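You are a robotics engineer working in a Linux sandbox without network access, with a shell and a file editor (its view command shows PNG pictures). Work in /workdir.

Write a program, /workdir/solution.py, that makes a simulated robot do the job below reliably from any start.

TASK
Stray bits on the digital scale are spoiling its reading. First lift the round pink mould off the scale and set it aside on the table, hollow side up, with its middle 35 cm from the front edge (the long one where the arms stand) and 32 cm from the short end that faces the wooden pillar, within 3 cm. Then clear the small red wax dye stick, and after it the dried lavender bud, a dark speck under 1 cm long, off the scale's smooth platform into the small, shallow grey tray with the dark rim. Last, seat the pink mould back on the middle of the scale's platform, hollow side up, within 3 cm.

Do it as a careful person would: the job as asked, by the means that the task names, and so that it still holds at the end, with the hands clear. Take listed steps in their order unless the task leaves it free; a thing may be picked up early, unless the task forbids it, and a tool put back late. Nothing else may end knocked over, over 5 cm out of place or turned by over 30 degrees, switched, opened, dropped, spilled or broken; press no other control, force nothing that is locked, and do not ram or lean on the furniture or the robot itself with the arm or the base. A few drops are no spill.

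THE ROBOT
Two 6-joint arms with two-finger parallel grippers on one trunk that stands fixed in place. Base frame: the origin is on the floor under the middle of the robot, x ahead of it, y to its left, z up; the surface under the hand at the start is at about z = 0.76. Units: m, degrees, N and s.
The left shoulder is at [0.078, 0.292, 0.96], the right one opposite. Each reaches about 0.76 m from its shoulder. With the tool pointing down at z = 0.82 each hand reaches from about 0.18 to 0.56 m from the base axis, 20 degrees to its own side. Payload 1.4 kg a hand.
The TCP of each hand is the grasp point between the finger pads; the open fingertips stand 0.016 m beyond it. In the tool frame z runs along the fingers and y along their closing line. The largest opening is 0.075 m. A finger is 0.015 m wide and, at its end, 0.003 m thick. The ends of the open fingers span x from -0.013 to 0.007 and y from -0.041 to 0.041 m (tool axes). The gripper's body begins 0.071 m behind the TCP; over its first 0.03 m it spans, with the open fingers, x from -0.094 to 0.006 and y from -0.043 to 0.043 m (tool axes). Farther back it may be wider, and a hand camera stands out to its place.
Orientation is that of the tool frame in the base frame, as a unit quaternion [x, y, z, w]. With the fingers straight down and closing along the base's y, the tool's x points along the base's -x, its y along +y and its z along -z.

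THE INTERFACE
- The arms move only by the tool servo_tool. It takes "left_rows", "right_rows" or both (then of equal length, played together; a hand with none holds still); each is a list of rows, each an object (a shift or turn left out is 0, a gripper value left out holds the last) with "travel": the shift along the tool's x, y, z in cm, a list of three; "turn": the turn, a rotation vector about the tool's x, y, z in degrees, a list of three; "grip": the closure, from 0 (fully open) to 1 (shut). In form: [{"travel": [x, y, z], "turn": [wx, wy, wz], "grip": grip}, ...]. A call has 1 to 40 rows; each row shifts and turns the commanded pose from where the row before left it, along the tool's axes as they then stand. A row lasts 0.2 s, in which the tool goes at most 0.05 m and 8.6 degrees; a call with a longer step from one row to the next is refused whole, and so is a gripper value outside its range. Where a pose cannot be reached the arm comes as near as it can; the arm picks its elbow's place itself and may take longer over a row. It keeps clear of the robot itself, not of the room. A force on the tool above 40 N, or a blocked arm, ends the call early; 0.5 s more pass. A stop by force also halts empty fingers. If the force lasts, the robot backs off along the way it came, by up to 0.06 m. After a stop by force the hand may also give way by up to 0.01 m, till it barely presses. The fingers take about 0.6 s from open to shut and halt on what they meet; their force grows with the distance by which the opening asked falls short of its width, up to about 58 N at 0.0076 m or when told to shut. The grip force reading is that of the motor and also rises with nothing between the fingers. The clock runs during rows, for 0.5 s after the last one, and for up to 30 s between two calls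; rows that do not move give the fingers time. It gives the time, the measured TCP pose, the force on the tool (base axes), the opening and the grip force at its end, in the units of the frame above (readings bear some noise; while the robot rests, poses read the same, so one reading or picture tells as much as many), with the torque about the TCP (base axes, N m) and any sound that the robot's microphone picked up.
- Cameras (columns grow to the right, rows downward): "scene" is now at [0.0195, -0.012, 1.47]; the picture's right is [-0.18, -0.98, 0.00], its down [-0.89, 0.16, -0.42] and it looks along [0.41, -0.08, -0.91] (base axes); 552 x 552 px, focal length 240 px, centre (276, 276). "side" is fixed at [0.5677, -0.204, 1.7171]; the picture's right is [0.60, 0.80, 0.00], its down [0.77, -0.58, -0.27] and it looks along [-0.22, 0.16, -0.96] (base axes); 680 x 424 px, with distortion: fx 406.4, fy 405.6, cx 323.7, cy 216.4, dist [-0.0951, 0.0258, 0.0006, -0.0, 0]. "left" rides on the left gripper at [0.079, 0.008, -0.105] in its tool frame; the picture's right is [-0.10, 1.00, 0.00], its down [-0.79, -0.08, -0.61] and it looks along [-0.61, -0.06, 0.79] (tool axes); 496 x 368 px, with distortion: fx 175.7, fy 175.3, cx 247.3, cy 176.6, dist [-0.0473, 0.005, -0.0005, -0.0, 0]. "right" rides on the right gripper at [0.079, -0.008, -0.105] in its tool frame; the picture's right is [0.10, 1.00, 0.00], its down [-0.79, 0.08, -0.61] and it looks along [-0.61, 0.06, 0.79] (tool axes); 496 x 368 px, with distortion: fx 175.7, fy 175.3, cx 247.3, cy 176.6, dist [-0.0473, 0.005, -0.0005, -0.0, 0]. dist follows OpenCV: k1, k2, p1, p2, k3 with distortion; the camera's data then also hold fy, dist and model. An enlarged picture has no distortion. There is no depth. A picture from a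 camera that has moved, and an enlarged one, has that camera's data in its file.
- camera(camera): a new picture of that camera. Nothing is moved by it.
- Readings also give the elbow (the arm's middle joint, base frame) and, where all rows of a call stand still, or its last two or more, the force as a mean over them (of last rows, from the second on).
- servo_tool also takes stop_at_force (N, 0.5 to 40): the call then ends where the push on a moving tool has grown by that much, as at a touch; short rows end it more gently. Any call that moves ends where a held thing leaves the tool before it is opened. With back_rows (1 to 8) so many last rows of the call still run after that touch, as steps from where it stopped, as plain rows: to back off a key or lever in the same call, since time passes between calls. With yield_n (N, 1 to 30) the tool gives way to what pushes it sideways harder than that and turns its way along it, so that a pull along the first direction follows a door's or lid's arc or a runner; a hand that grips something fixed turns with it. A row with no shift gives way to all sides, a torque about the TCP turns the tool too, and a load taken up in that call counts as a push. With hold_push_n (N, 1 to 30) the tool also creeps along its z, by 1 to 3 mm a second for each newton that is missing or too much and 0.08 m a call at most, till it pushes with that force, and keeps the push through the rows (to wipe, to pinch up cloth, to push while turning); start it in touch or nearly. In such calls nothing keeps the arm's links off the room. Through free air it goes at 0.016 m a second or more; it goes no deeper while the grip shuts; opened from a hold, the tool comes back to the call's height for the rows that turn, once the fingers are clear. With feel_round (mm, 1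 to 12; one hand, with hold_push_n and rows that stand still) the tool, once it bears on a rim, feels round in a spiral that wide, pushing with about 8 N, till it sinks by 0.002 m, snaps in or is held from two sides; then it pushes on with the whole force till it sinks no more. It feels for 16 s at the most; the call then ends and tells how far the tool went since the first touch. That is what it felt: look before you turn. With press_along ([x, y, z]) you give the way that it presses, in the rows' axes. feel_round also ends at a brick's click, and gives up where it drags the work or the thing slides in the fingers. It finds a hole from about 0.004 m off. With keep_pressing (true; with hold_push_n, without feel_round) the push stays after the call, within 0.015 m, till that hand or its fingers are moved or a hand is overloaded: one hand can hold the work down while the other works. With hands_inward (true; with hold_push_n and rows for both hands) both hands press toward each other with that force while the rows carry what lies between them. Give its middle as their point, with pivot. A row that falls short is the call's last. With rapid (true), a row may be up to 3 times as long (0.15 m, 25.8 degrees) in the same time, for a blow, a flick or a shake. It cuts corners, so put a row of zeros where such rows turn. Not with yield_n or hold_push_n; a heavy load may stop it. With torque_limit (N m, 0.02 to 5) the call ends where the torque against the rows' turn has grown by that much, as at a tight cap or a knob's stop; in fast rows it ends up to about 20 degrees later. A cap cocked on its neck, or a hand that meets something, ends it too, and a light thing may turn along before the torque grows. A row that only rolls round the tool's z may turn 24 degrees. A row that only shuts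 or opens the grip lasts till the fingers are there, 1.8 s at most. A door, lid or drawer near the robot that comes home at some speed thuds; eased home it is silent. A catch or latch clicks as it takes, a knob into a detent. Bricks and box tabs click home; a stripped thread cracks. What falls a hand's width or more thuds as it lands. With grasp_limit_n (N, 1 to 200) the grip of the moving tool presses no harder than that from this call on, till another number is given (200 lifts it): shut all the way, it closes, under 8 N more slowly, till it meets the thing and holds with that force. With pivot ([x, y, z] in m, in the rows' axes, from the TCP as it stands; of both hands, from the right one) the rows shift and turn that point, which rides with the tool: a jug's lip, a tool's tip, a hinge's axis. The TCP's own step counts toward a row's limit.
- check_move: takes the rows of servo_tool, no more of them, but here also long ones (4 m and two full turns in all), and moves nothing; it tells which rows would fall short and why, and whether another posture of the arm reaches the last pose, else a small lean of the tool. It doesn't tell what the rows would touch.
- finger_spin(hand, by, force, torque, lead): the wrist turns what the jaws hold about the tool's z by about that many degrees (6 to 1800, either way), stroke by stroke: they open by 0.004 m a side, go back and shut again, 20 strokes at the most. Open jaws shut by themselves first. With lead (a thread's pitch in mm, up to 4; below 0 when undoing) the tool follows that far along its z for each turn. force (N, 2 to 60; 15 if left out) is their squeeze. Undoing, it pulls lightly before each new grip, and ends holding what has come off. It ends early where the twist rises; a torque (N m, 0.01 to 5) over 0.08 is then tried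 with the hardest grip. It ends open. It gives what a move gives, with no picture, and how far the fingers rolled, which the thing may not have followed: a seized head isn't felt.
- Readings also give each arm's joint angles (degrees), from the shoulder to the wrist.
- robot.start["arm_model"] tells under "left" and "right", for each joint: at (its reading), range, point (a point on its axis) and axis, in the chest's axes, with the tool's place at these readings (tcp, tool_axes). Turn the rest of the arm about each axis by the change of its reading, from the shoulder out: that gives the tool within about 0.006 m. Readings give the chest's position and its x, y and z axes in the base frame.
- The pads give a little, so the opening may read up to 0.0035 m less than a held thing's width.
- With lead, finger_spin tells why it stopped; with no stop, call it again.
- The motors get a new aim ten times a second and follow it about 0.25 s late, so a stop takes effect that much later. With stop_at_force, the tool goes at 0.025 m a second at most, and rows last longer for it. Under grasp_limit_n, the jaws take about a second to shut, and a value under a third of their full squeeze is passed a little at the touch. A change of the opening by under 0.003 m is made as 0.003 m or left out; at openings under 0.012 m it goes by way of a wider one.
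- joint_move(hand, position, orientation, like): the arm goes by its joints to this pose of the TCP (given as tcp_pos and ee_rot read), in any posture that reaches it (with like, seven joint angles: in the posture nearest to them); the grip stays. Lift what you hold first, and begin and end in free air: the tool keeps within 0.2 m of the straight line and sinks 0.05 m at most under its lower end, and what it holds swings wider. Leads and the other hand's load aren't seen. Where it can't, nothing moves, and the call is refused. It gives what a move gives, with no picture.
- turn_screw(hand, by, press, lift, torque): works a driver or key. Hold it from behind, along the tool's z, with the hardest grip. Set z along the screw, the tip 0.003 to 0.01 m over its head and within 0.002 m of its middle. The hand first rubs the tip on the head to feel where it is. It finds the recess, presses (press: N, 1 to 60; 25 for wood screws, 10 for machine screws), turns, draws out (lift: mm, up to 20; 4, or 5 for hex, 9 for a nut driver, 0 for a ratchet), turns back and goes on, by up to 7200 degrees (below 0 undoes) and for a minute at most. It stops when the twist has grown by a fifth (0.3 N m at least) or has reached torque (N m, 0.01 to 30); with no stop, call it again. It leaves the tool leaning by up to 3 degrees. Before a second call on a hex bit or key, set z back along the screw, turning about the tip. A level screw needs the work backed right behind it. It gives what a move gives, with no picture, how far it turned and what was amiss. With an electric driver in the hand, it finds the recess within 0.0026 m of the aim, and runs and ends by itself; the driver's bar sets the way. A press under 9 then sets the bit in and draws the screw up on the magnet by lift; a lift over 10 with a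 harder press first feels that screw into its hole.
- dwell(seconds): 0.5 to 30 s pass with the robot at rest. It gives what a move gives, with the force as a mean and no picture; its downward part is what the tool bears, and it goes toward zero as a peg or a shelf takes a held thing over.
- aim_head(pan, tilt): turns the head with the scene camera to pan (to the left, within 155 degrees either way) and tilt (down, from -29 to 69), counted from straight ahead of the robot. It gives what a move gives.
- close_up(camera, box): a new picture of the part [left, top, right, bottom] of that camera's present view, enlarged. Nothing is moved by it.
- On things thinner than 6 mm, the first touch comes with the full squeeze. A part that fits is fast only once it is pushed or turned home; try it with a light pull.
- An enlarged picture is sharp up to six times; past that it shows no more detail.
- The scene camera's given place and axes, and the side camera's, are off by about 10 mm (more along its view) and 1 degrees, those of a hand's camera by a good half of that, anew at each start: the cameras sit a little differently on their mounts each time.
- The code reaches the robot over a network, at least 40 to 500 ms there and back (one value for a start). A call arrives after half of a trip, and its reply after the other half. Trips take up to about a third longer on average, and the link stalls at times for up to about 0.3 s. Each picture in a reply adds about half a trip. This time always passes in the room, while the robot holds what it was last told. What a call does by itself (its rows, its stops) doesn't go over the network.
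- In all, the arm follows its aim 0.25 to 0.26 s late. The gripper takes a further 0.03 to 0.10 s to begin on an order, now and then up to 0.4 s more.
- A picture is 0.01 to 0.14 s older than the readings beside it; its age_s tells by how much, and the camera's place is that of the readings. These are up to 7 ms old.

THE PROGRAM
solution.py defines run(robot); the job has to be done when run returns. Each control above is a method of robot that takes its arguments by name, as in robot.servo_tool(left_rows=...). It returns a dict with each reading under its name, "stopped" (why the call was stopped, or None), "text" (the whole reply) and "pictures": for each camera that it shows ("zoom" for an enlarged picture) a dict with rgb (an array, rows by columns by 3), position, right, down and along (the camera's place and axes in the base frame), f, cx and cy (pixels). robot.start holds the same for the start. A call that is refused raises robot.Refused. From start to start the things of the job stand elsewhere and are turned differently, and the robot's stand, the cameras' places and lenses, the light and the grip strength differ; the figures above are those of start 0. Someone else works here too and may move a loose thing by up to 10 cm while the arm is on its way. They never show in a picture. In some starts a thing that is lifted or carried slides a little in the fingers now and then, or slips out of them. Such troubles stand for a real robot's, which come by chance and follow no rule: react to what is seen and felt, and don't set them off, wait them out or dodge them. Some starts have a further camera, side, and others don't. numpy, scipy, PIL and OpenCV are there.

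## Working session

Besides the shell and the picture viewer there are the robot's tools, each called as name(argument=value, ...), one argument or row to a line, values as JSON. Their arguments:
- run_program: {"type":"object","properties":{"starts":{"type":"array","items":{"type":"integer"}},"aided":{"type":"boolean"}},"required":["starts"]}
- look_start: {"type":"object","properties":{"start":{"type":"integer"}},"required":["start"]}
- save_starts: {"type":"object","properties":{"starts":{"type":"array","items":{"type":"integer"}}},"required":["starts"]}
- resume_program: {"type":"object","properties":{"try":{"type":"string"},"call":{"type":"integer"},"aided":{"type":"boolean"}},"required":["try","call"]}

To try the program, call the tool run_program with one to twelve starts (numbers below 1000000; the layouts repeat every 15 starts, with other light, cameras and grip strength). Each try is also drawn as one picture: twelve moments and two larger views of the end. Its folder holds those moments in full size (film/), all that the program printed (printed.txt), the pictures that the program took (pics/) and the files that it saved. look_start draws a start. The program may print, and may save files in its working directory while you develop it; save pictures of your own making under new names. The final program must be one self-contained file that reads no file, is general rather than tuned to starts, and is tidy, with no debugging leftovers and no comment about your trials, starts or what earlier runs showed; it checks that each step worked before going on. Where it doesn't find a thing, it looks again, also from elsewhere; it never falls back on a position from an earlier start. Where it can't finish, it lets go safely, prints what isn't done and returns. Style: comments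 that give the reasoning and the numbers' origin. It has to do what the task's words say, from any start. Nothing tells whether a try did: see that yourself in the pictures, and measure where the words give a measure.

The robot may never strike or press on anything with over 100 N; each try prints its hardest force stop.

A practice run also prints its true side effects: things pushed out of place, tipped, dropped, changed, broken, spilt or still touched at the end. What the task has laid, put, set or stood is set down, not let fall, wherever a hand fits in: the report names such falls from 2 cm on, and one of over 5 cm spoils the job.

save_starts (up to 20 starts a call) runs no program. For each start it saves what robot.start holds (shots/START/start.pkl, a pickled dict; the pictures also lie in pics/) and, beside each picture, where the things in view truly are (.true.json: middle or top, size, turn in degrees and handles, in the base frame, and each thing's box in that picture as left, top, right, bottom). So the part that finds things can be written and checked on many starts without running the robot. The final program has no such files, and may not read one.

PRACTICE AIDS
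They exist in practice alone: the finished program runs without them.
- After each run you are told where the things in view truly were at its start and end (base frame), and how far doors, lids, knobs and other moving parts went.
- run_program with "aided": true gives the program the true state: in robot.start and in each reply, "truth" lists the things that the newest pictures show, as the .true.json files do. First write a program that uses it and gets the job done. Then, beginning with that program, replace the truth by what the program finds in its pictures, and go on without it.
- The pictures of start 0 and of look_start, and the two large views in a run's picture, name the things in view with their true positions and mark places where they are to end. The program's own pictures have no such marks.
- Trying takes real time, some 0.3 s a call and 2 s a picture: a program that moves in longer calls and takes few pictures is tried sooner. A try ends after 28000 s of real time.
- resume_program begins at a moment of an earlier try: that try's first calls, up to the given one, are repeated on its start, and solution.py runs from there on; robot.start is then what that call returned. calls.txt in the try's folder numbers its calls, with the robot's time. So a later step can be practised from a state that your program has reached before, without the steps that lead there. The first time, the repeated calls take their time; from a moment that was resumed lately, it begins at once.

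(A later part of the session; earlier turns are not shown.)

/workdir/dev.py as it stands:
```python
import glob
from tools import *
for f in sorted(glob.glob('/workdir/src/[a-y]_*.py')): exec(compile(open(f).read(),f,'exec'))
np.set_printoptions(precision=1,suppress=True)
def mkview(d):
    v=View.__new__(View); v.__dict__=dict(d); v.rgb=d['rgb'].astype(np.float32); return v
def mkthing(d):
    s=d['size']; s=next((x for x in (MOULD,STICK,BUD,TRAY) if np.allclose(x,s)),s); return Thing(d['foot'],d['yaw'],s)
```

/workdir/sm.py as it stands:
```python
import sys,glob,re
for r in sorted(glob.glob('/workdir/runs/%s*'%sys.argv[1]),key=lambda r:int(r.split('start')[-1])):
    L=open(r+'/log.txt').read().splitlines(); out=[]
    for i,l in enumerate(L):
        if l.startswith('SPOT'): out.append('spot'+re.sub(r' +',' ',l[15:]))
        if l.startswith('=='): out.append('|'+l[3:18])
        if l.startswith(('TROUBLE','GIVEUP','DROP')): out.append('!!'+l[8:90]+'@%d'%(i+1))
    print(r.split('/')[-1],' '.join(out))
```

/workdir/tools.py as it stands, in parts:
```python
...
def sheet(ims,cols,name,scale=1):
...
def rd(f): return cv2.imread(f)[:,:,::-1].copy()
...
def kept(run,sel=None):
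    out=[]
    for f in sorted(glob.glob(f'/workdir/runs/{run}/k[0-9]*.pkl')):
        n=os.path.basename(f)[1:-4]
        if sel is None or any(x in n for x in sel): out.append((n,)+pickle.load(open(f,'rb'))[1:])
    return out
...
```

run_program(
  starts=[15,16,17,18,19,20,21,22,25,26,27,29],
  aided=true,
)

```text
start 15: the program ran to its end; ended at 247 s after 190 calls; force stops 0; side effects: none; picture: runs/014_start15/film.png
truly, at the start (base frame, m): seven-petal silicone mould middle [0.4, 0.158, 0.812], turned -90.0 degrees; white desk top top [0.39, -0.2, 0.76], turned -90.0 degrees; wax dye stick middle [0.425, 0.063, 0.807], turned -90.0 degrees; small weighing tray top [0.415, -0.13, 0.763], turned -131.0 degrees; scale platform top [0.4, 0.118, 0.801], turned -90.0 degrees; digital scale middle [0.4, 0.102, 0.78], turned 0.0 degrees; tare button middle [0.35, 0.004, 0.783], slid to -0.0 (shut 0.0, open 0.002); small weighing tray middle [0.415, -0.13, 0.766], turned -131.0 degrees; scale power button middle [0.456, 0.005, 0.784], slid to -0.0 (shut 0.0, open 0.002); lockable drawer middle [0.344, -0.017, 0.64], slid to 0.0 (shut 0.0, open 0.33); steel tray middle [0.625, 0.235, 0.769], turned -90.0 degrees; blue hand fan rotor middle [0.659, -0.165, 0.803], turned to 0.0 degrees (shut 0.0, open 360.0); blue hand fan middle [0.661, -0.204, 0.792], turned -87.0 degrees; wax rose middle [0.55, 0.415, 0.775], turned -90.0 degrees; large fresh five-petal wax flower middle [0.65, 0.285, 0.778], turned -90.0 degrees; five-petal silicone mould middle [0.65, 0.285, 0.777], turned -90.0 degrees
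truly, at the end (base frame, m): seven-petal silicone mould middle [0.409, 0.125, 0.812], turned -93.0 degrees; white desk top top [0.39, -0.2, 0.76], turned -90.0 degrees; wax dye stick middle [0.422, -0.128, 0.77], turned -130.0 degrees; small weighing tray top [0.415, -0.131, 0.763], turned -132.0 degrees; dried lavender bud middle [0.42, -0.157, 0.765], turned 138.0 degrees; scale platform top [0.4, 0.118, 0.801], turned -90.0 degrees; wax rose middle [0.55, 0.415, 0.775], turned -90.0 degrees; wax blossom middle [0.485, 0.661, 0.767], turned -95.0 degrees; wax pumpkin middle [0.482, 0.699, 0.771], turned -102.0 degrees; wax star middle [0.536, 0.656, 0.765], turned -93.0 degrees; digital scale middle [0.4, 0.102, 0.78], turned 0.0 degrees; wax daisy middle [0.486, 0.741, 0.765], turned -84.0 degrees; wax medallion middle [0.537, 0.71, 0.766], turned -99.0 degrees; wax bear middle [0.588, 0.662, 0.77], turned -79.0 degrees; drawer key middle [0.672, 0.465, 0.762], turned -70.0 degrees; large fresh five-petal wax flower middle [0.65, 0.285, 0.778], turned -90.0 degrees
truly, parts that move: tare button slides from 0 (shut) to 2 (open) mm: -0 at the start, -0 to -0 on the way, -0 at the end; scale power button slides from 0 (shut) to 2 (open) mm: -0 at the start, -0 to -0 on the way, -0 at the end; lockable drawer slides from 0 (shut) to 330 (open) mm: 0 at the start, 0 to 0 on the way, 0 at the end; blue hand fan rotor turns from 0 (shut) to 360 (open) degrees: 0 at the start, 0 to 0 on the way, 0 at the end; black hand fan rotor turns from 0 (shut) to 360 (open) degrees: 0 at the start, 0 to 0 on the way, 0 at the end
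All is done.

start 16: the program ran to its end; ended at 205 s after 173 calls; force stops 0; side effects: none; picture: runs/014_start16/film.png
truly, at the start (base frame, m): seven-petal silicone mould middle [0.35, 0.108, 0.812], turned -90.0 degrees; white desk top top [0.34, -0.25, 0.76], turned -90.0 degrees; wax dye stick middle [0.375, 0.013, 0.807], turned -90.0 degrees; small weighing tray top [0.258, -0.11, 0.763], turned -86.0 degrees; scale platform top [0.35, 0.068, 0.801], turned -90.0 degrees; tare button middle [0.3, -0.046, 0.783], slid to -0.0 (shut 0.0, open 0.002); small weighing tray middle [0.258, -0.11, 0.766], turned -86.0 degrees; scale power button middle [0.406, -0.045, 0.784], slid to -0.0 (shut 0.0, open 0.002); digital scale middle [0.35, 0.052, 0.78], turned 0.0 degrees; blue hand fan rotor middle [0.609, -0.215, 0.803], turned to 0.0 degrees (shut 0.0, open 360.0); blue hand fan button middle [0.611, -0.263, 0.808], slid to -0.0 (shut 0.0, open 0.002); blue hand fan middle [0.611, -0.254, 0.792], turned -87.0 degrees; black hand fan button middle [0.652, -0.252, 0.829], slid to -0.0 (shut 0.0, open 0.002); black hand fan middle [0.651, -0.258, 0.831], turned -103.0 degrees; modelling tool middle [0.619, -0.079, 0.77], turned -84.0 degrees; slotted basket middle [0.631, -0.288, 0.795], turned -90.0 degrees
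truly, at the end (base frame, m): seven-petal silicone mould middle [0.353, 0.068, 0.812], turned -92.0 degrees; white desk top top [0.34, -0.25, 0.76], turned -90.0 degrees; wax dye stick middle [0.265, -0.105, 0.77], turned -84.0 degrees; small weighing tray top [0.255, -0.107, 0.763], turned -86.0 degrees; dried lavender bud middle [0.221, -0.128, 0.765], turned -85.0 degrees; scale platform top [0.35, 0.068, 0.801], turned -90.0 degrees; wax rose middle [0.5, 0.365, 0.775], turned -90.0 degrees; wax blossom middle [0.435, 0.611, 0.767], turned -95.0 degrees; wax pumpkin middle [0.432, 0.649, 0.771], turned -102.0 degrees; wax star middle [0.486, 0.606, 0.765], turned -93.0 degrees; wax daisy middle [0.436, 0.691, 0.765], turned -84.0 degrees; wax medallion middle [0.487, 0.66, 0.766], turned -99.0 degrees; wax bear middle [0.538, 0.612, 0.77], turned -79.0 degrees; wax peony middle [0.536, 0.653, 0.77], turned -110.0 degrees; small wax daisy middle [0.479, 0.699, 0.765], turned -96.0 degrees; drawer key middle [0.621, 0.415, 0.762], turned -70.0 degrees
truly, parts that move: tare button slides from 0 (shut) to 2 (open) mm: -0 at the start, -0 to -0 on the way, -0 at the end; scale power button slides from 0 (shut) to 2 (open) mm: -0 at the start, -0 to -0 on the way, -0 at the end; blue hand fan rotor turns from 0 (shut) to 360 (open) degrees: 0 at the start, 0 to 0 on the way, 0 at the end; blue hand fan button slides from 0 (shut) to 2 (open) mm: -0 at the start, -0 to -0 on the way, -0 at the end; black hand fan button slides from 0 (shut) to 2 (open) mm: -0 at the start, -0 to -0 on the way, -0 at the end
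All is done.

start 17: the program ran to its end; ended at 234 s after 175 calls; force stops 0; side effects: none; picture: runs/014_start17/film.png
truly, at the start (base frame, m): seven-petal silicone mould middle [0.4, 0.158, 0.812], turned -90.0 degrees; white desk top top [0.39, -0.2, 0.76], turned -90.0 degrees; wax dye stick middle [0.425, 0.063, 0.807], turned -90.0 degrees; small weighing tray top [0.483, -0.177, 0.763], turned -145.0 degrees; scale platform top [0.4, 0.118, 0.801], turned -90.0 degrees; digital scale middle [0.4, 0.102, 0.78], turned 0.0 degrees; tare button middle [0.35, 0.004, 0.783], slid to -0.0 (shut 0.0, open 0.002); scale power button middle [0.456, 0.005, 0.784], slid to -0.0 (shut 0.0, open 0.002); small weighing tray middle [0.483, -0.177, 0.766], turned -145.0 degrees; steel tray middle [0.625, 0.235, 0.769], turned -90.0 degrees; lockable drawer middle [0.344, -0.017, 0.64], slid to 0.0 (shut 0.0, open 0.33); large fresh five-petal wax flower middle [0.65, 0.285, 0.778], turned -90.0 degrees; five-petal silicone mould middle [0.65, 0.285, 0.777], turned -90.0 degrees; wax rose middle [0.55, 0.415, 0.775], turned -90.0 degrees; wax dye stick middle [0.693, 0.053, 0.77], turned -87.0 degrees; modelling tool middle [0.669, -0.029, 0.77], turned -84.0 degrees
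truly, at the end (base frame, m): seven-petal silicone mould middle [0.406, 0.118, 0.812], turned -89.0 degrees; white desk top top [0.39, -0.2, 0.76], turned -90.0 degrees; wax dye stick middle [0.488, -0.183, 0.77], turned -142.0 degrees; small weighing tray top [0.481, -0.178, 0.763], turned -145.0 degrees; dried lavender bud middle [0.446, -0.16, 0.765], turned -147.0 degrees; scale platform top [0.401, 0.118, 0.801], turned -90.0 degrees; wax rose middle [0.55, 0.415, 0.775], turned -90.0 degrees; wax blossom middle [0.485, 0.661, 0.767], turned -95.0 degrees; wax pumpkin middle [0.482, 0.699, 0.771], turned -102.0 degrees; wax star middle [0.536, 0.656, 0.765], turned -93.0 degrees; wax daisy middle [0.486, 0.741, 0.765], turned -84.0 degrees; digital scale middle [0.401, 0.103, 0.78], turned 0.0 degrees; wax medallion middle [0.537, 0.71, 0.766], turned -99.0 degrees; wax bear middle [0.588, 0.662, 0.77], turned -79.0 degrees; drawer key middle [0.672, 0.465, 0.762], turned -70.0 degrees; small wax daisy middle [0.529, 0.749, 0.765], turned -96.0 degrees
truly, parts that move: tare button slides from 0 (shut) to 2 (open) mm: -0 at the start, -0 to -0 on the way, -0 at the end; scale power button slides from 0 (shut) to 2 (open) mm: -0 at the start, -0 to -0 on the way, -0 at the end; lockable drawer slides from 0 (shut) to 330 (open) mm: 0 at the start, 0 to 0 on the way, 0 at the end; blue hand fan rotor turns from 0 (shut) to 360 (open) degrees: 0 at the start, 0 to 0 on the way, 0 at the end; black hand fan rotor turns from 0 (shut) to 360 (open) degrees: 0 at the start, 0 to 0 on the way, 0 at the end; black hand fan button slides from 0 (shut) to 2 (open) mm: -0 at the start, -0 to -0 on the way, -0 at the end; blue hand fan button slides from 0 (shut) to 2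 (open) mm: -0 at the start, -0 to -0 on the way, -0 at the end
All is done.

start 18: the program ran to its end; ended at 214 s after 179 calls; force stops 0; side effects: none; picture: runs/014_start18/film.png
truly, at the start (base frame, m): seven-petal silicone mould middle [0.35, 0.158, 0.812], turned -90.0 degrees; white desk top top [0.34, -0.2, 0.76], turned -90.0 degrees; wax dye stick middle [0.375, 0.063, 0.807], turned -90.0 degrees; small weighing tray top [0.456, -0.185, 0.763], turned -153.0 degrees; scale platform top [0.35, 0.118, 0.801], turned -90.0 degrees; small weighing tray middle [0.456, -0.185, 0.766], turned -153.0 degrees; scale power button middle [0.406, 0.005, 0.784], slid to -0.0 (shut 0.0, open 0.002); tare button middle [0.3, 0.004, 0.783], slid to -0.0 (shut 0.0, open 0.002); digital scale middle [0.35, 0.102, 0.78], turned 0.0 degrees; blue hand fan rotor middle [0.609, -0.165, 0.803], turned to 0.0 degrees (shut 0.0, open 360.0); blue hand fan middle [0.611, -0.204, 0.792], turned -87.0 degrees; black hand fan rotor middle [0.662, -0.159, 0.844], turned to 0.0 degrees (shut 0.0, open 360.0); black hand fan middle [0.651, -0.208, 0.831], turned -103.0 degrees; stick box middle [0.609, -0.277, 0.775], turned -90.0 degrees; slotted basket middle [0.631, -0.238, 0.795], turned -90.0 degrees; small five-petal silicone mould middle [0.609, -0.308, 0.798], turned -90.0 degrees
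truly, at the end (base frame, m): seven-petal silicone mould middle [0.354, 0.119, 0.812], turned -91.0 degrees; white desk top top [0.34, -0.2, 0.76], turned -90.0 degrees; wax dye stick middle [0.457, -0.19, 0.77], turned -152.0 degrees; small weighing tray top [0.453, -0.184, 0.763], turned -153.0 degrees; dried lavender bud middle [0.422, -0.161, 0.765], turned -148.0 degrees; scale platform top [0.35, 0.118, 0.801], turned -90.0 degrees; wax rose middle [0.5, 0.415, 0.775], turned -90.0 degrees; wax blossom middle [0.435, 0.661, 0.767], turned -95.0 degrees; wax star middle [0.486, 0.656, 0.765], turned -93.0 degrees; wax pumpkin middle [0.432, 0.699, 0.771], turned -102.0 degrees; drawer key middle [0.622, 0.465, 0.762], turned -70.0 degrees; wax bear middle [0.538, 0.662, 0.77], turned -79.0 degrees; wax medallion middle [0.487, 0.71, 0.766], turned -99.0 degrees; wax daisy middle [0.436, 0.741, 0.765], turned -84.0 degrees; large fresh five-petal wax flower middle [0.6, 0.285, 0.778], turned -90.0 degrees; five-petal silicone mould middle [0.6, 0.285, 0.777], turned -90.0 degrees
truly, parts that move: scale power button slides from 0 (shut) to 2 (open) mm: -0 at the start, -0 to -0 on the way, -0 at the end; tare button slides from 0 (shut) to 2 (open) mm: -0 at the start, -0 to -0 on the way, -0 at the end; blue hand fan rotor turns from 0 (shut) to 360 (open) degrees: 0 at the start, 0 to 0 on the way, 0 at the end; black hand fan rotor turns from 0 (shut) to 360 (open) degrees: 0 at the start, 0 to 0 on the way, 0 at the end; black hand fan button slides from 0 (shut) to 2 (open) mm: -0 at the start, -0 to -0 on the way, -0 at the end; blue hand fan button slides from 0 (shut) to 2 (open) mm: -0 at the start, -0 to -0 on the way, -0 at the end
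All is done.

start 19: the program ran to its end; ended at 271 s after 177 calls; force stops 0; side effects: none; picture: runs/014_start19/film.png
truly, at the start (base frame, m): seven-petal silicone mould middle [0.4, 0.058, 0.812], turned -90.0 degrees; white desk top top [0.39, -0.3, 0.76], turned -90.0 degrees; wax dye stick middle [0.425, -0.037, 0.807], turned -90.0 degrees; small weighing tray top [0.299, -0.262, 0.763], turned 137.0 degrees; scale platform top [0.4, 0.018, 0.801], turned -90.0 degrees; small weighing tray middle [0.299, -0.262, 0.766], turned 137.0 degrees; wax blossom middle [0.485, 0.561, 0.767], turned -95.0 degrees; wax pumpkin middle [0.482, 0.599, 0.771], turned -102.0 degrees; tare button middle [0.35, -0.096, 0.783], slid to -0.0 (shut 0.0, open 0.002); wax star middle [0.536, 0.556, 0.765], turned -93.0 degrees; wax rose middle [0.55, 0.315, 0.775], turned -90.0 degrees; wax daisy middle [0.486, 0.641, 0.765], turned -84.0 degrees; wax medallion middle [0.536, 0.61, 0.766], turned -99.0 degrees; wax bear middle [0.588, 0.562, 0.77], turned -79.0 degrees; small wax daisy middle [0.529, 0.649, 0.765], turned -96.0 degrees; wax peony middle [0.586, 0.603, 0.77], turned -110.0 degrees
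truly, at the end (base frame, m): seven-petal silicone mould middle [0.4, 0.015, 0.812], turned -95.0 degrees; white desk top top [0.39, -0.3, 0.76], turned -90.0 degrees; wax dye stick middle [0.304, -0.268, 0.77], turned -39.0 degrees; small weighing tray top [0.296, -0.269, 0.763], turned 140.0 degrees; dried lavender bud middle [0.283, -0.254, 0.765], turned 142.0 degrees; scale platform top [0.4, 0.018, 0.801], turned -90.0 degrees; small weighing tray middle [0.296, -0.269, 0.766], turned 140.0 degrees; wax blossom middle [0.485, 0.561, 0.767], turned -95.0 degrees; wax pumpkin middle [0.482, 0.599, 0.771], turned -102.0 degrees; wax star middle [0.536, 0.556, 0.765], turned -93.0 degrees; wax daisy middle [0.486, 0.641, 0.765], turned -84.0 degrees; wax rose middle [0.55, 0.315, 0.775], turned -90.0 degrees; wax medallion middle [0.536, 0.61, 0.766], turned -99.0 degrees; wax leaf middle [0.486, 0.688, 0.765], turned -103.0 degrees; small wax daisy middle [0.529, 0.649, 0.765], turned -96.0 degrees; wax bear middle [0.588, 0.562, 0.77], turned -79.0 degrees
truly, parts that move: tare button slides from 0 (shut) to 2 (open) mm: -0 at the start, -0 to -0 on the way, -0 at the end; scale power button slides from 0 (shut) to 2 (open) mm: -0 at the start, -0 to -0 on the way, -0 at the end; lockable drawer slides from 0 (shut) to 330 (open) mm: 0 at the start, 0 to 0 on the way, 0 at the end
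All is done.

start 20: the program ran to its end; ended at 383 s after 254 calls; force stops 0; side effects: mould pink tipped; picture: runs/014_start20/film.png
truly, at the start (base frame, m): seven-petal silicone mould middle [0.4, 0.108, 0.812], turned -90.0 degrees; white desk top top [0.39, -0.25, 0.76], turned -90.0 degrees; wax dye stick middle [0.425, 0.013, 0.807], turned -90.0 degrees; small weighing tray top [0.309, -0.225, 0.763], turned 80.0 degrees; scale platform top [0.4, 0.068, 0.801], turned -90.0 degrees; small weighing tray middle [0.309, -0.225, 0.766], turned 80.0 degrees; tare button middle [0.35, -0.046, 0.783], slid to -0.0 (shut 0.0, open 0.002); scale power button middle [0.456, -0.045, 0.784], slid to -0.0 (shut 0.0, open 0.002); digital scale middle [0.4, 0.052, 0.78], turned 0.0 degrees; wax blossom middle [0.485, 0.611, 0.767], turned -95.0 degrees; wax rose middle [0.55, 0.365, 0.775], turned -90.0 degrees; wax pumpkin middle [0.482, 0.649, 0.771], turned -102.0 degrees; wax star middle [0.536, 0.606, 0.765], turned -93.0 degrees; lockable drawer middle [0.344, -0.067, 0.64], slid to 0.0 (shut 0.0, open 0.33); wax daisy middle [0.486, 0.691, 0.765], turned -84.0 degrees; wax medallion middle [0.537, 0.66, 0.766], turned -99.0 degrees
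truly, at the end (base frame, m): seven-petal silicone mould middle [0.482, -0.046, 0.793], turned -125.0 degrees; white desk top top [0.39, -0.25, 0.76], turned -90.0 degrees; wax dye stick middle [0.312, -0.222, 0.77], turned -100.0 degrees; small weighing tray top [0.305, -0.227, 0.763], turned 80.0 degrees; scale platform top [0.399, 0.07, 0.801], turned -89.0 degrees; small weighing tray middle [0.305, -0.227, 0.766], turned 80.0 degrees; wax blossom middle [0.485, 0.611, 0.767], turned -95.0 degrees; wax rose middle [0.55, 0.365, 0.775], turned -90.0 degrees; wax pumpkin middle [0.482, 0.649, 0.771], turned -102.0 degrees; wax star middle [0.536, 0.606, 0.765], turned -93.0 degrees; wax daisy middle [0.486, 0.691, 0.765], turned -84.0 degrees; wax medallion middle [0.537, 0.66, 0.766], turned -99.0 degrees; wax bear middle [0.588, 0.612, 0.77], turned -79.0 degrees; small wax daisy middle [0.529, 0.699, 0.765], turned -96.0 degrees; wax leaf middle [0.486, 0.738, 0.765], turned -103.0 degrees; drawer key middle [0.671, 0.415, 0.762], turned -70.0 degrees
truly, parts that move: tare button slides from 0 (shut) to 2 (open) mm: -0 at the start, -0 to -0 on the way, -0 at the end; scale power button slides from 0 (shut) to 2 (open) mm: -0 at the start, -0 to -0 on the way, -0 at the end; lockable drawer slides from 0 (shut) to 330 (open) mm: 0 at the start, 0 to 0 on the way, 0 at the end; blue hand fan rotor turns from 0 (shut) to 360 (open) degrees: 0 at the start, 0 to 0 on the way, 0 at the end; black hand fan rotor turns from 0 (shut) to 360 (open) degrees: 0 at the start, 0 to 0 on the way, 0 at the end
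Looking again, as a move ended early: stopped in row 8 (right hand): the held thing left the tool; the commanded pose is now the measured one.
Looking again, as the mould is not where it was.
Looking again, as the mould is not where it was.
Looking again, as the mould is not where it was.
Looking again, as the mould is not where it was.
Looking again, as the mould is not where it was.
Looking again, as the mould is not where it was.
Looking again, as the mould is not where it was.
Giving up, as eight tries were not enough. Not done: seat the mould on the scale; see that stick and bud have stayed in the tray.

start 21: the program ran to its end; ended at 238 s after 175 calls; force stops 0; side effects: none; picture: runs/014_start21/film.png
truly, at the start (base frame, m): seven-petal silicone mould middle [0.35, 0.158, 0.812], turned -90.0 degrees; white desk top top [0.34, -0.2, 0.76], turned -90.0 degrees; wax dye stick middle [0.375, 0.063, 0.807], turned -90.0 degrees; small weighing tray top [0.381, -0.177, 0.763], turned -140.0 degrees; scale platform top [0.35, 0.118, 0.801], turned -90.0 degrees; digital scale middle [0.35, 0.102, 0.78], turned 0.0 degrees; small weighing tray middle [0.381, -0.177, 0.766], turned -140.0 degrees; tare button middle [0.3, 0.004, 0.783], slid to -0.0 (shut 0.0, open 0.002); scale power button middle [0.406, 0.005, 0.784], slid to -0.0 (shut 0.0, open 0.002); blue hand fan rotor middle [0.609, -0.165, 0.803], turned to 0.0 degrees (shut 0.0, open 360.0); blue hand fan middle [0.611, -0.204, 0.792], turned -87.0 degrees; small five-petal silicone mould middle [0.609, -0.308, 0.798], turned -90.0 degrees; stick box middle [0.609, -0.277, 0.775], turned -90.0 degrees; slotted basket middle [0.631, -0.238, 0.795], turned -90.0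 degrees; black hand fan middle [0.651, -0.208, 0.831], turned -103.0 degrees; black hand fan rotor middle [0.662, -0.159, 0.844], turned to 0.0 degrees (shut 0.0, open 360.0)
truly, at the end (base frame, m): seven-petal silicone mould middle [0.355, 0.12, 0.812], turned -92.0 degrees; white desk top top [0.34, -0.2, 0.76], turned -90.0 degrees; wax dye stick middle [0.39, -0.186, 0.77], turned -139.0 degrees; small weighing tray top [0.382, -0.179, 0.763], turned -140.0 degrees; dried lavender bud middle [0.349, -0.16, 0.765], turned 130.0 degrees; scale platform top [0.35, 0.118, 0.801], turned -90.0 degrees; wax rose middle [0.5, 0.415, 0.775], turned -90.0 degrees; wax blossom middle [0.435, 0.661, 0.767], turned -95.0 degrees; wax star middle [0.486, 0.656, 0.765], turned -93.0 degrees; wax pumpkin middle [0.432, 0.699, 0.771], turned -102.0 degrees; drawer key middle [0.622, 0.465, 0.762], turned -70.0 degrees; wax bear middle [0.538, 0.662, 0.77], turned -79.0 degrees; wax medallion middle [0.487, 0.71, 0.766], turned -99.0 degrees; wax daisy middle [0.436, 0.741, 0.765], turned -84.0 degrees; large fresh five-petal wax flower middle [0.6, 0.285, 0.778], turned -90.0 degrees; small weighing tray middle [0.382, -0.179, 0.766], turned -140.0 degrees
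truly, parts that move: tare button slides from 0 (shut) to 2 (open) mm: -0 at the start, -0 to -0 on the way, -0 at the end; scale power button slides from 0 (shut) to 2 (open) mm: -0 at the start, -0 to -0 on the way, -0 at the end; blue hand fan rotor turns from 0 (shut) to 360 (open) degrees: 0 at the start, 0 to 0 on the way, 0 at the end; black hand fan rotor turns from 0 (shut) to 360 (open) degrees: 0 at the start, 0 to 0 on the way, 0 at the end; black hand fan button slides from 0 (shut) to 2 (open) mm: -0 at the start, -0 to -0 on the way, -0 at the end
All is done.

start 22: the program ran to its end; ended at 251 s after 187 calls; force stops 0; side effects: none; picture: runs/014_start22/film.png
truly, at the start (base frame, m): seven-petal silicone mould middle [0.4, 0.108, 0.812], turned -90.0 degrees; white desk top top [0.39, -0.25, 0.76], turned -90.0 degrees; wax dye stick middle [0.425, 0.013, 0.807], turned -90.0 degrees; small weighing tray top [0.453, -0.275, 0.763], turned 77.0 degrees; scale platform top [0.4, 0.068, 0.801], turned -90.0 degrees; tare button middle [0.35, -0.046, 0.783], slid to -0.0 (shut 0.0, open 0.002); small weighing tray middle [0.453, -0.275, 0.766], turned 77.0 degrees; scale power button middle [0.456, -0.045, 0.784], slid to -0.0 (shut 0.0, open 0.002); digital scale middle [0.4, 0.052, 0.78], turned 0.0 degrees; lockable drawer middle [0.344, -0.067, 0.64], slid to 0.0 (shut 0.0, open 0.33); blue hand fan rotor middle [0.659, -0.215, 0.803], turned to 0.0 degrees (shut 0.0, open 360.0); blue hand fan button middle [0.661, -0.263, 0.808], slid to -0.0 (shut 0.0, open 0.002); wax rose middle [0.55, 0.365, 0.775], turned -90.0 degrees; blue hand fan middle [0.661, -0.254, 0.792], turned -87.0 degrees; wax blossom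 middle [0.485, 0.611, 0.767], turned -95.0 degrees; wax pumpkin middle [0.482, 0.649, 0.771], turned -102.0 degrees
truly, at the end (base frame, m): seven-petal silicone mould middle [0.403, 0.066, 0.812], turned -92.0 degrees; white desk top top [0.39, -0.25, 0.76], turned -90.0 degrees; wax dye stick middle [0.458, -0.27, 0.77], turned -103.0 degrees; small weighing tray top [0.451, -0.274, 0.763], turned 76.0 degrees; dried lavender bud middle [0.414, -0.274, 0.765], turned 76.0 degrees; scale platform top [0.4, 0.068, 0.801], turned -90.0 degrees; wax blossom middle [0.485, 0.611, 0.767], turned -95.0 degrees; wax rose middle [0.55, 0.365, 0.775], turned -90.0 degrees; wax pumpkin middle [0.482, 0.649, 0.771], turned -102.0 degrees; small weighing tray middle [0.451, -0.274, 0.766], turned 76.0 degrees; wax daisy middle [0.486, 0.691, 0.765], turned -84.0 degrees; wax medallion middle [0.537, 0.66, 0.766], turned -99.0 degrees; wax bear middle [0.588, 0.612, 0.77], turned -79.0 degrees; small wax daisy middle [0.529, 0.699, 0.765], turned -96.0 degrees; wax leaf middle [0.486, 0.738, 0.765], turned -103.0 degrees; drawer key middle [0.671, 0.415, 0.762], turned -70.0 degrees
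truly, parts that move: tare button slides from 0 (shut) to 2 (open) mm: -0 at the start, -0 to -0 on the way, -0 at the end; scale power button slides from 0 (shut) to 2 (open) mm: -0 at the start, -0 to -0 on the way, -0 at the end; lockable drawer slides from 0 (shut) to 330 (open) mm: 0 at the start, 0 to 0 on the way, 0 at the end; blue hand fan rotor turns from 0 (shut) to 360 (open) degrees: 0 at the start, 0 to 0 on the way, 0 at the end; blue hand fan button slides from 0 (shut) to 2 (open) mm: -0 at the start, -0 to -0 on the way, -0 at the end; black hand fan rotor turns from 0 (shut) to 360 (open) degrees: 0 at the start, 0 to 0 on the way, 0 at the end; black hand fan button slides from 0 (shut) to 2 (open) mm: -0 at the start, -0 to -0 on the way, -0 at the end
Looking again, as the bud is not where it was.
All is done.

start 25: the program ran to its end; ended at 313 s after 188 calls; force stops 0; side effects: none; picture: runs/014_start25/film.png
truly, at the start (base frame, m): seven-petal silicone mould middle [0.4, 0.108, 0.812], turned -90.0 degrees; white desk top top [0.39, -0.25, 0.76], turned -90.0 degrees; wax dye stick middle [0.425, 0.013, 0.807], turned -90.0 degrees; small weighing tray top [0.442, -0.253, 0.763], turned -63.0 degrees; scale platform top [0.4, 0.068, 0.801], turned -90.0 degrees; digital scale middle [0.4, 0.052, 0.78], turned 0.0 degrees; tare button middle [0.35, -0.046, 0.783], slid to -0.0 (shut 0.0, open 0.002); scale power button middle [0.456, -0.045, 0.784], slid to -0.0 (shut 0.0, open 0.002); steel tray middle [0.625, 0.185, 0.769], turned -90.0 degrees; small weighing tray middle [0.442, -0.253, 0.766], turned -63.0 degrees; wax rose middle [0.55, 0.365, 0.775], turned -90.0 degrees; large fresh five-petal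 wax flower middle [0.65, 0.235, 0.778], turned -90.0 degrees; five-petal silicone mould middle [0.65, 0.235, 0.777], turned -90.0 degrees; lockable drawer middle [0.344, -0.067, 0.64], slid to 0.0 (shut 0.0, open 0.33); wax dye stick middle [0.693, 0.003, 0.77], turned -87.0 degrees; modelling tool middle [0.669, -0.079, 0.77], turned -84.0 degrees
truly, at the end (base frame, m): seven-petal silicone mould middle [0.405, 0.067, 0.812], turned -100.0 degrees; white desk top top [0.39, -0.25, 0.76], turned -90.0 degrees; wax dye stick middle [0.445, -0.256, 0.77], turned -62.0 degrees; small weighing tray top [0.437, -0.257, 0.763], turned -64.0 degrees; dried lavender bud middle [0.406, -0.277, 0.765], turned -63.0 degrees; scale platform top [0.4, 0.068, 0.801], turned -90.0 degrees; wax blossom middle [0.485, 0.611, 0.767], turned -95.0 degrees; wax rose middle [0.55, 0.365, 0.775], turned -90.0 degrees; wax pumpkin middle [0.482, 0.649, 0.771], turned -102.0 degrees; small weighing tray middle [0.437, -0.257, 0.766], turned -64.0 degrees; wax star middle [0.536, 0.606, 0.765], turned -93.0 degrees; wax daisy middle [0.486, 0.691, 0.765], turned -84.0 degrees; wax medallion middle [0.537, 0.66, 0.766], turned -99.0 degrees; wax bear middle [0.588, 0.612, 0.77], turned -79.0 degrees; small wax daisy middle [0.529, 0.699, 0.765], turned -96.0 degrees; wax leaf middle [0.486, 0.738, 0.765], turned -103.0 degrees
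truly, parts that move: tare button slides from 0 (shut) to 2 (open) mm: -0 at the start, -0 to -0 on the way, -0 at the end; scale power button slides from 0 (shut) to 2 (open) mm: -0 at the start, -0 to -0 on the way, -0 at the end; lockable drawer slides from 0 (shut) to 330 (open) mm: 0 at the start, 0 to 0 on the way, 0 at the end; blue hand fan rotor turns from 0 (shut) to 360 (open) degrees: 0 at the start, 0 to 0 on the way, 0 at the end; blue hand fan button slides from 0 (shut) to 2 (open) mm: -0 at the start, -0 to -0 on the way, -0 at the end; black hand fan rotor turns from 0 (shut) to 360 (open) degrees: 0 at the start, 0 to 0 on the way, 0 at the end; black hand fan button slides from 0 (shut) to 2 (open) mm: -0 at the start, -0 to -0 on the way, -0 at the end
All is done.

start 26: the program ran to its end; ended at 30 s after 20 calls; force stops 0; side effects: none; picture: runs/014_start26/film.png
truly, at the start (base frame, m): seven-petal silicone mould middle [0.4, 0.108, 0.812], turned -90.0 degrees; white desk top top [0.39, -0.25, 0.76], turned -90.0 degrees; wax dye stick middle [0.425, 0.013, 0.807], turned -90.0 degrees; small weighing tray top [0.26, -0.143, 0.763], turned 51.0 degrees; scale platform top [0.4, 0.068, 0.801], turned -90.0 degrees; digital scale middle [0.4, 0.052, 0.78], turned 0.0 degrees; tare button middle [0.35, -0.046, 0.783], slid to -0.0 (shut 0.0, open 0.002); small weighing tray middle [0.26, -0.143, 0.766], turned 51.0 degrees; scale power button middle [0.456, -0.045, 0.784], slid to -0.0 (shut 0.0, open 0.002); lockable drawer middle [0.344, -0.067, 0.64], slid to 0.0 (shut 0.0, open 0.33); steel tray middle [0.625, 0.185, 0.769], turned -90.0 degrees; wax rose middle [0.55, 0.365, 0.775], turned -90.0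 degrees; large fresh five-petal wax flower middle [0.65, 0.235, 0.778], turned -90.0 degrees; five-petal silicone mould middle [0.65, 0.235, 0.777], turned -90.0 degrees; blue hand fan middle [0.661, -0.254, 0.792], turned -87.0 degrees; modelling tool middle [0.669, -0.079, 0.77], turned -84.0 degrees
truly, at the end (base frame, m): seven-petal silicone mould middle [0.4, 0.108, 0.812], turned -90.0 degrees; white desk top top [0.39, -0.25, 0.76], turned -90.0 degrees; wax dye stick middle [0.425, 0.013, 0.807], turned -90.0 degrees; small weighing tray top [0.26, -0.143, 0.763], turned 51.0 degrees; scale platform top [0.4, 0.068, 0.801], turned -90.0 degrees; wax blossom middle [0.485, 0.611, 0.767], turned -95.0 degrees; wax rose middle [0.55, 0.365, 0.775], turned -90.0 degrees; wax pumpkin middle [0.482, 0.649, 0.771], turned -102.0 degrees; wax star middle [0.536, 0.606, 0.765], turned -93.0 degrees; wax daisy middle [0.486, 0.691, 0.765], turned -84.0 degrees; small weighing tray middle [0.26, -0.143, 0.766], turned 51.0 degrees; wax medallion middle [0.537, 0.66, 0.766], turned -99.0 degrees; wax bear middle [0.588, 0.612, 0.77], turned -79.0 degrees; wax peony middle [0.586, 0.653, 0.77], turned -110.0 degrees; drawer key middle [0.671, 0.415, 0.762], turned -70.0 degrees; wax leaf middle [0.634, 0.629, 0.765], turned -114.0 degrees
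truly, parts that move: tare button slides from 0 (shut) to 2 (open) mm: -0 at the start, -0 to -0 on the way, -0 at the end; scale power button slides from 0 (shut) to 2 (open) mm: -0 at the start, -0 to -0 on the way, -0 at the end; lockable drawer slides from 0 (shut) to 330 (open) mm: 0 at the start, 0 to 0 on the way, 0 at the end
Giving up, as the hand camera does not show the fingertips. Not done: set the mould aside; clear the stick into the tray; clear the bud into the tray; seat the mould on the scale; see that stick and bud have stayed in the tray.

start 27: the program ran to its end; ended at 237 s after 178 calls; force stops 0; side effects: none; picture: runs/014_start27/film.png
truly, at the start (base frame, m): seven-petal silicone mould middle [0.4, 0.058, 0.812], turned -90.0 degrees; white desk top top [0.39, -0.3, 0.76], turned -90.0 degrees; wax dye stick middle [0.425, -0.037, 0.807], turned -90.0 degrees; small weighing tray top [0.379, -0.19, 0.763], turned -20.0 degrees; scale platform top [0.4, 0.018, 0.801], turned -90.0 degrees; wax blossom middle [0.485, 0.561, 0.767], turned -95.0 degrees; small weighing tray middle [0.379, -0.19, 0.766], turned -20.0 degrees; tare button middle [0.35, -0.096, 0.783], slid to -0.0 (shut 0.0, open 0.002); wax pumpkin middle [0.482, 0.599, 0.771], turned -102.0 degrees; wax star middle [0.536, 0.556, 0.765], turned -93.0 degrees; wax daisy middle [0.486, 0.641, 0.765], turned -84.0 degrees; scale power button middle [0.456, -0.095, 0.784], slid to -0.0 (shut 0.0, open 0.002); wax medallion middle [0.537, 0.61, 0.766], turned -99.0 degrees; wax rose middle [0.55, 0.315, 0.775], turned -90.0 degrees; wax bear middle [0.588, 0.562, 0.77], turned -79.0 degrees; small wax daisy middle [0.529, 0.649, 0.765],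 turned -96.0 degrees
truly, at the end (base frame, m): seven-petal silicone mould middle [0.404, 0.017, 0.812], turned -93.0 degrees; white desk top top [0.39, -0.3, 0.76], turned -90.0 degrees; wax dye stick middle [0.385, -0.188, 0.77], turned -21.0 degrees; small weighing tray top [0.379, -0.192, 0.763], turned -21.0 degrees; dried lavender bud middle [0.351, -0.219, 0.765], turned -110.0 degrees; scale platform top [0.399, 0.018, 0.801], turned -90.0 degrees; wax blossom middle [0.485, 0.561, 0.767], turned -95.0 degrees; wax pumpkin middle [0.482, 0.599, 0.771], turned -102.0 degrees; wax star middle [0.536, 0.556, 0.765], turned -93.0 degrees; wax daisy middle [0.486, 0.641, 0.765], turned -84.0 degrees; wax rose middle [0.55, 0.315, 0.775], turned -90.0 degrees; wax medallion middle [0.537, 0.61, 0.766], turned -99.0 degrees; small weighing tray middle [0.379, -0.192, 0.766], turned -21.0 degrees; wax leaf middle [0.486, 0.688, 0.765], turned -103.0 degrees; small wax daisy middle [0.529, 0.649, 0.765], turned -96.0 degrees; wax bear middle [0.588, 0.562, 0.77], turned -79.0 degrees
truly, parts that move: tare button slides from 0 (shut) to 2 (open) mm: -0 at the start, -0 to -0 on the way, -0 at the end; scale power button slides from 0 (shut) to 2 (open) mm: -0 at the start, -0 to -0 on the way, -0 at the end; lockable drawer slides from 0 (shut) to 330 (open) mm: 0 at the start, 0 to 0 on the way, 0 at the end; blue hand fan rotor turns from 0 (shut) to 360 (open) degrees: 0 at the start, 0 to 0 on the way, 0 at the end; black hand fan rotor turns from 0 (shut) to 360 (open) degrees: 0 at the start, 0 to 0 on the way, 0 at the end; blue hand fan button slides from 0 (shut) to 2 (open) mm: -0 at the start, -0 to -0 on the way, -0 at the end
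All is done.

start 29: the program ran to its end; ended at 238 s after 177 calls; force stops 0; side effects: none; picture: runs/014_start29/film.png
truly, at the start (base frame, m): seven-petal silicone mould middle [0.4, 0.108, 0.812], turned -90.0 degrees; white desk top top [0.39, -0.25, 0.76], turned -90.0 degrees; wax dye stick middle [0.425, 0.013, 0.807], turned -90.0 degrees; small weighing tray top [0.38, -0.216, 0.763], turned -122.0 degrees; scale platform top [0.4, 0.068, 0.801], turned -90.0 degrees; small weighing tray middle [0.38, -0.216, 0.766], turned -122.0 degrees; tare button middle [0.35, -0.046, 0.783], slid to -0.0 (shut 0.0, open 0.002); wax blossom middle [0.485, 0.611, 0.767], turned -95.0 degrees; wax pumpkin middle [0.482, 0.649, 0.771], turned -102.0 degrees; scale power button middle [0.456, -0.045, 0.784], slid to -0.0 (shut 0.0, open 0.002); wax star middle [0.536, 0.606, 0.765], turned -93.0 degrees; wax rose middle [0.55, 0.365, 0.775], turned -90.0 degrees; wax daisy middle [0.486, 0.691, 0.765], turned -84.0 degrees; wax medallion middle [0.537, 0.66, 0.766], turned -99.0 degrees; wax bear middle [0.588, 0.612, 0.77], turned -79.0 degrees; small wax daisy middle [0.529, 0.699, 0.765], turned -96.0 degrees
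truly, at the end (base frame, m): seven-petal silicone mould middle [0.403, 0.066, 0.812], turned -92.0 degrees; white desk top top [0.39, -0.25, 0.76], turned -90.0 degrees; wax dye stick middle [0.385, -0.217, 0.77], turned -112.0 degrees; small weighing tray top [0.375, -0.223, 0.763], turned -121.0 degrees; dried lavender bud middle [0.388, -0.251, 0.765], turned 152.0 degrees; scale platform top [0.4, 0.068, 0.801], turned -90.0 degrees; wax blossom middle [0.485, 0.611, 0.767], turned -95.0 degrees; small weighing tray middle [0.375, -0.223, 0.766], turned -121.0 degrees; wax rose middle [0.55, 0.365, 0.775], turned -90.0 degrees; wax pumpkin middle [0.482, 0.649, 0.771], turned -102.0 degrees; wax star middle [0.536, 0.606, 0.765], turned -93.0 degrees; wax daisy middle [0.486, 0.691, 0.765], turned -84.0 degrees; wax medallion middle [0.537, 0.66, 0.766], turned -99.0 degrees; wax bear middle [0.588, 0.612, 0.77], turned -79.0 degrees; small wax daisy middle [0.529, 0.699, 0.765], turned -96.0 degrees; wax leaf middle [0.486, 0.738, 0.765], turned -103.0 degrees
truly, parts that move: tare button slides from 0 (shut) to 2 (open) mm: -0 at the start, -0 to -0 on the way, -0 at the end; scale power button slides from 0 (shut) to 2 (open) mm: -0 at the start, -0 to -0 on the way, -0 at the end; lockable drawer slides from 0 (shut) to 330 (open) mm: 0 at the start, 0 to 0 on the way, 0 at the end; blue hand fan rotor turns from 0 (shut) to 360 (open) degrees: 0 at the start, 0 to 0 on the way, 0 at the end; black hand fan rotor turns from 0 (shut) to 360 (open) degrees: 0 at the start, 0 to 0 on the way, 0 at the end
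All is done.
```

```bash
cd /workdir; python sm.py 014 | cut -c1-60; grep -B7 -A1 'left the tool' runs/014_start20/log.txt | cut -c1-170 | head -12; grep tips runs/014_start*/log.txt | cut -c10-100; grep -B8 'TROUBLE' runs/014_start22/log.txt | cut -c1-170; ls runs/014_start26/pics | tr '\n' ' '; python - <<'E'
from dev import *
fs=sorted(glob.glob('runs/014_start26/pics/*zoom*.png'))[-4:]
ims=[rd(f) for f in fs]
ims+=[d['rgb'] for n,d,m in kept('014_start22',['_bud'])[:2]]
sheet(ims,3,'v/a.png',0.8)
E
```

```text
014_start15 spot [ 129. -190. -41.] |set the mould a |clear 
014_start16 spot [ 132. -190. -41.] |set the mould a |clear 
014_start17 spot [ 126.7 -192.2 -41. ] |set the mould a |cle
014_start18 spot [ 132. -190. -41.] |set the mould a |clear 
014_start19 spot [ 130. -190. -41.] |set the mould a |clear 
014_start20 spot [ 133.3 -187.7 -41. ] |set the mould a |cle
014_start21 spot [ 132. -190. -41.] |set the mould a |clear 
014_start22 spot [ 128.7 -190.3 -41. ] |set the mould a |cle
014_start25 spot [ 130. -190. -41.] |set the mould a |clear 
014_start26 !!he hand camera does not show the fingertips@17
014_start27 spot [ 130. -190. -41.] |set the mould a |clear 
014_start29 spot [ 130. -188. -41.] |set the mould a |clear 
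  inspect mould (array([ 521.8, -123.8,  759.3]), -2.2) was (array([ 521. , -124.2,  760. ]), 0.7)
  learn [0.  0.  0.7] [0. 0. 0.] -> error [-8.6 -5.8 -0.9] [-1.3 -0.1  1.9]
   t182 n1 tip [ 514.3 -126.1  765.1] yaw 21 tilt 11.7 roll -0.1 lag [ 3.  -0.8  2.9] el 59 Fz 0.6 gap 70.5 16.5 
 choose mould cost 0 [385.7  57.7 807. ] yaw 48 12
 travel [ 514.3 -126.1  795.6   20.8   11.7] [385.7  57.7 826.3  47.7  12. ] top 826
   t183 n4 tip [ 508.  -128.5  781.7] yaw 21 tilt 9.4 roll -0.2 lag [ -3.4  -3.1 -13.9] el 56 Fz -3.6 gap 70.5 16.4 
   t184 n2 tip [ 507.6 -128.1  798.3] yaw 21 tilt 9.6 roll -0.1 lag [ -3.9  -2.7 -14.1] el 54 Fz -3.4 gap 70.5 16.4 
   t186 n13 tip [442.3 -24.2 818.6] yaw 36 tilt 11.0 roll -0.0 lag [ 55.9 -82.5  -8.3] el 59 Fz 0.7 gap 55.9 0.0 stopped in row 8 (right hand): the held thing left the to
TROUBLE a move ended early: stopped in row 8 (right hand): the held thing left the tool; the commanded pose is now the measured one
   t188 n1 tip [442.7 -25.6 818.7] yaw 36 tilt 10.9 roll -0.2 lag [ 0.4 -1.4  0. ] el 59 Fz -0.3 gap 67.6 0.1 
start15/log.txt:tips [ 1.7 -3.7 -2.8] [-0.6 -0.  -0.4]
start16/log.txt:tips [-1.9  0.3 -8.1] [ 0.9 -0.   0.5]
start17/log.txt:tips [  4.    4.3 -11.2] [-0.1 -0.  -0.1]
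start18/log.txt:tips [-0.9  3.8  9.6] [ 0.4 -0.   0.2]
start19/log.txt:tips [ 2.3 -3.9 -0.6] [-0.1 -0.  -0. ]
start20/log.txt:tips [ 4.5  4.  -8.6] [-0.3 -0.  -0.2]
start21/log.txt:tips [ 1.6 -2.2  0.4] [ 0.3 -0.   0.2]
start22/log.txt:tips [-7.3 -2.2  8.3] [ 0. -0.  0.]
start25/log.txt:tips [0.6 3.4 4.5] [-0.2 -0.  -0.2]
start26/log.txt:tips [-47.4   3.3  47.8] [ 35.1 -28.5  13.7]
start26/log.txt:tips [-47.4   3.3  47.8] [ 35.1 -28.6  13.8]
start26/log.txt:tips [-47.4   3.5  47.7] [ 35.1 -28.7  13.8]
start26/log.txt:tips [-47.3   3.3  48. ] [ 35.1 -28.6  13.8]
start26/log.txt:GIVEUP the hand camera does not show the fingertips
start27/log.txt:tips [  7.2  -5.6 -12.4] [-0.2 -0.  -0.1]
start29/log.txt:tips [1.6 2.1 5.6] [-0.2 -0.  -0.1]
   t121 n18 tip [ 201.5 -446.2  910.4] yaw -30 tilt -1.0 roll 0.0 lag [-3.4  3.8 -4.9] el 121 Fz -3.1 gap 28.4 0.0 
SURVEY {'tray': (array([ 449.7, -270.6,  760. ]), -13.6), 'mould': (array([ 529.5, -118.7,  760. ]), 5.4), 'stick': (array([ 460.4, -267.5,  763. ]), 167.1), 'bud': (arra
== clear the bud into the tray
 choose bud cost 3 [362.8  17.1 801. ] yaw 90 3
 travel [ 201.5 -446.2  910.4  -29.9   -1. ] [362.8  17.1 841.   89.7   3. ] top 910
   t130 n26 tip [363.4  20.  843.5] yaw 89 tilt 3.1 roll -0.3 lag [0.6 2.9 2.6] el 69 Fz -0.3 gap 28.4 0.0 
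   t131 n1 tip [363.2  20.9 843.4] yaw 89 tilt 3.4 roll -0.2 lag [0.3 3.8 2.6] el 69 Fz 1.0 gap 21.2 0.0 
  inspect bud None was (array([362.8,  22.9, 801. ]), 89.7)
TROUBLE the bud is not where it was
000_left.json 000_left.png 000_right.json 000_right.png 000_scene.json 000_scene.png 000_side.json 000_side.png 001_right.json 001_right.png 007_scene.json 007_scene.png 008_zoom.json 008_zoom.png 009_zoom.json 009_zoom.png 010_zoom.json 010_zoom.png 011_zoom.json 011_zoom.png 015_zoom.json 015_zoom.png 017_zoom.json 017_zoom.png 020_zoom.json 020_zoom.png 022_zoom.json 022_zoom.png 
```

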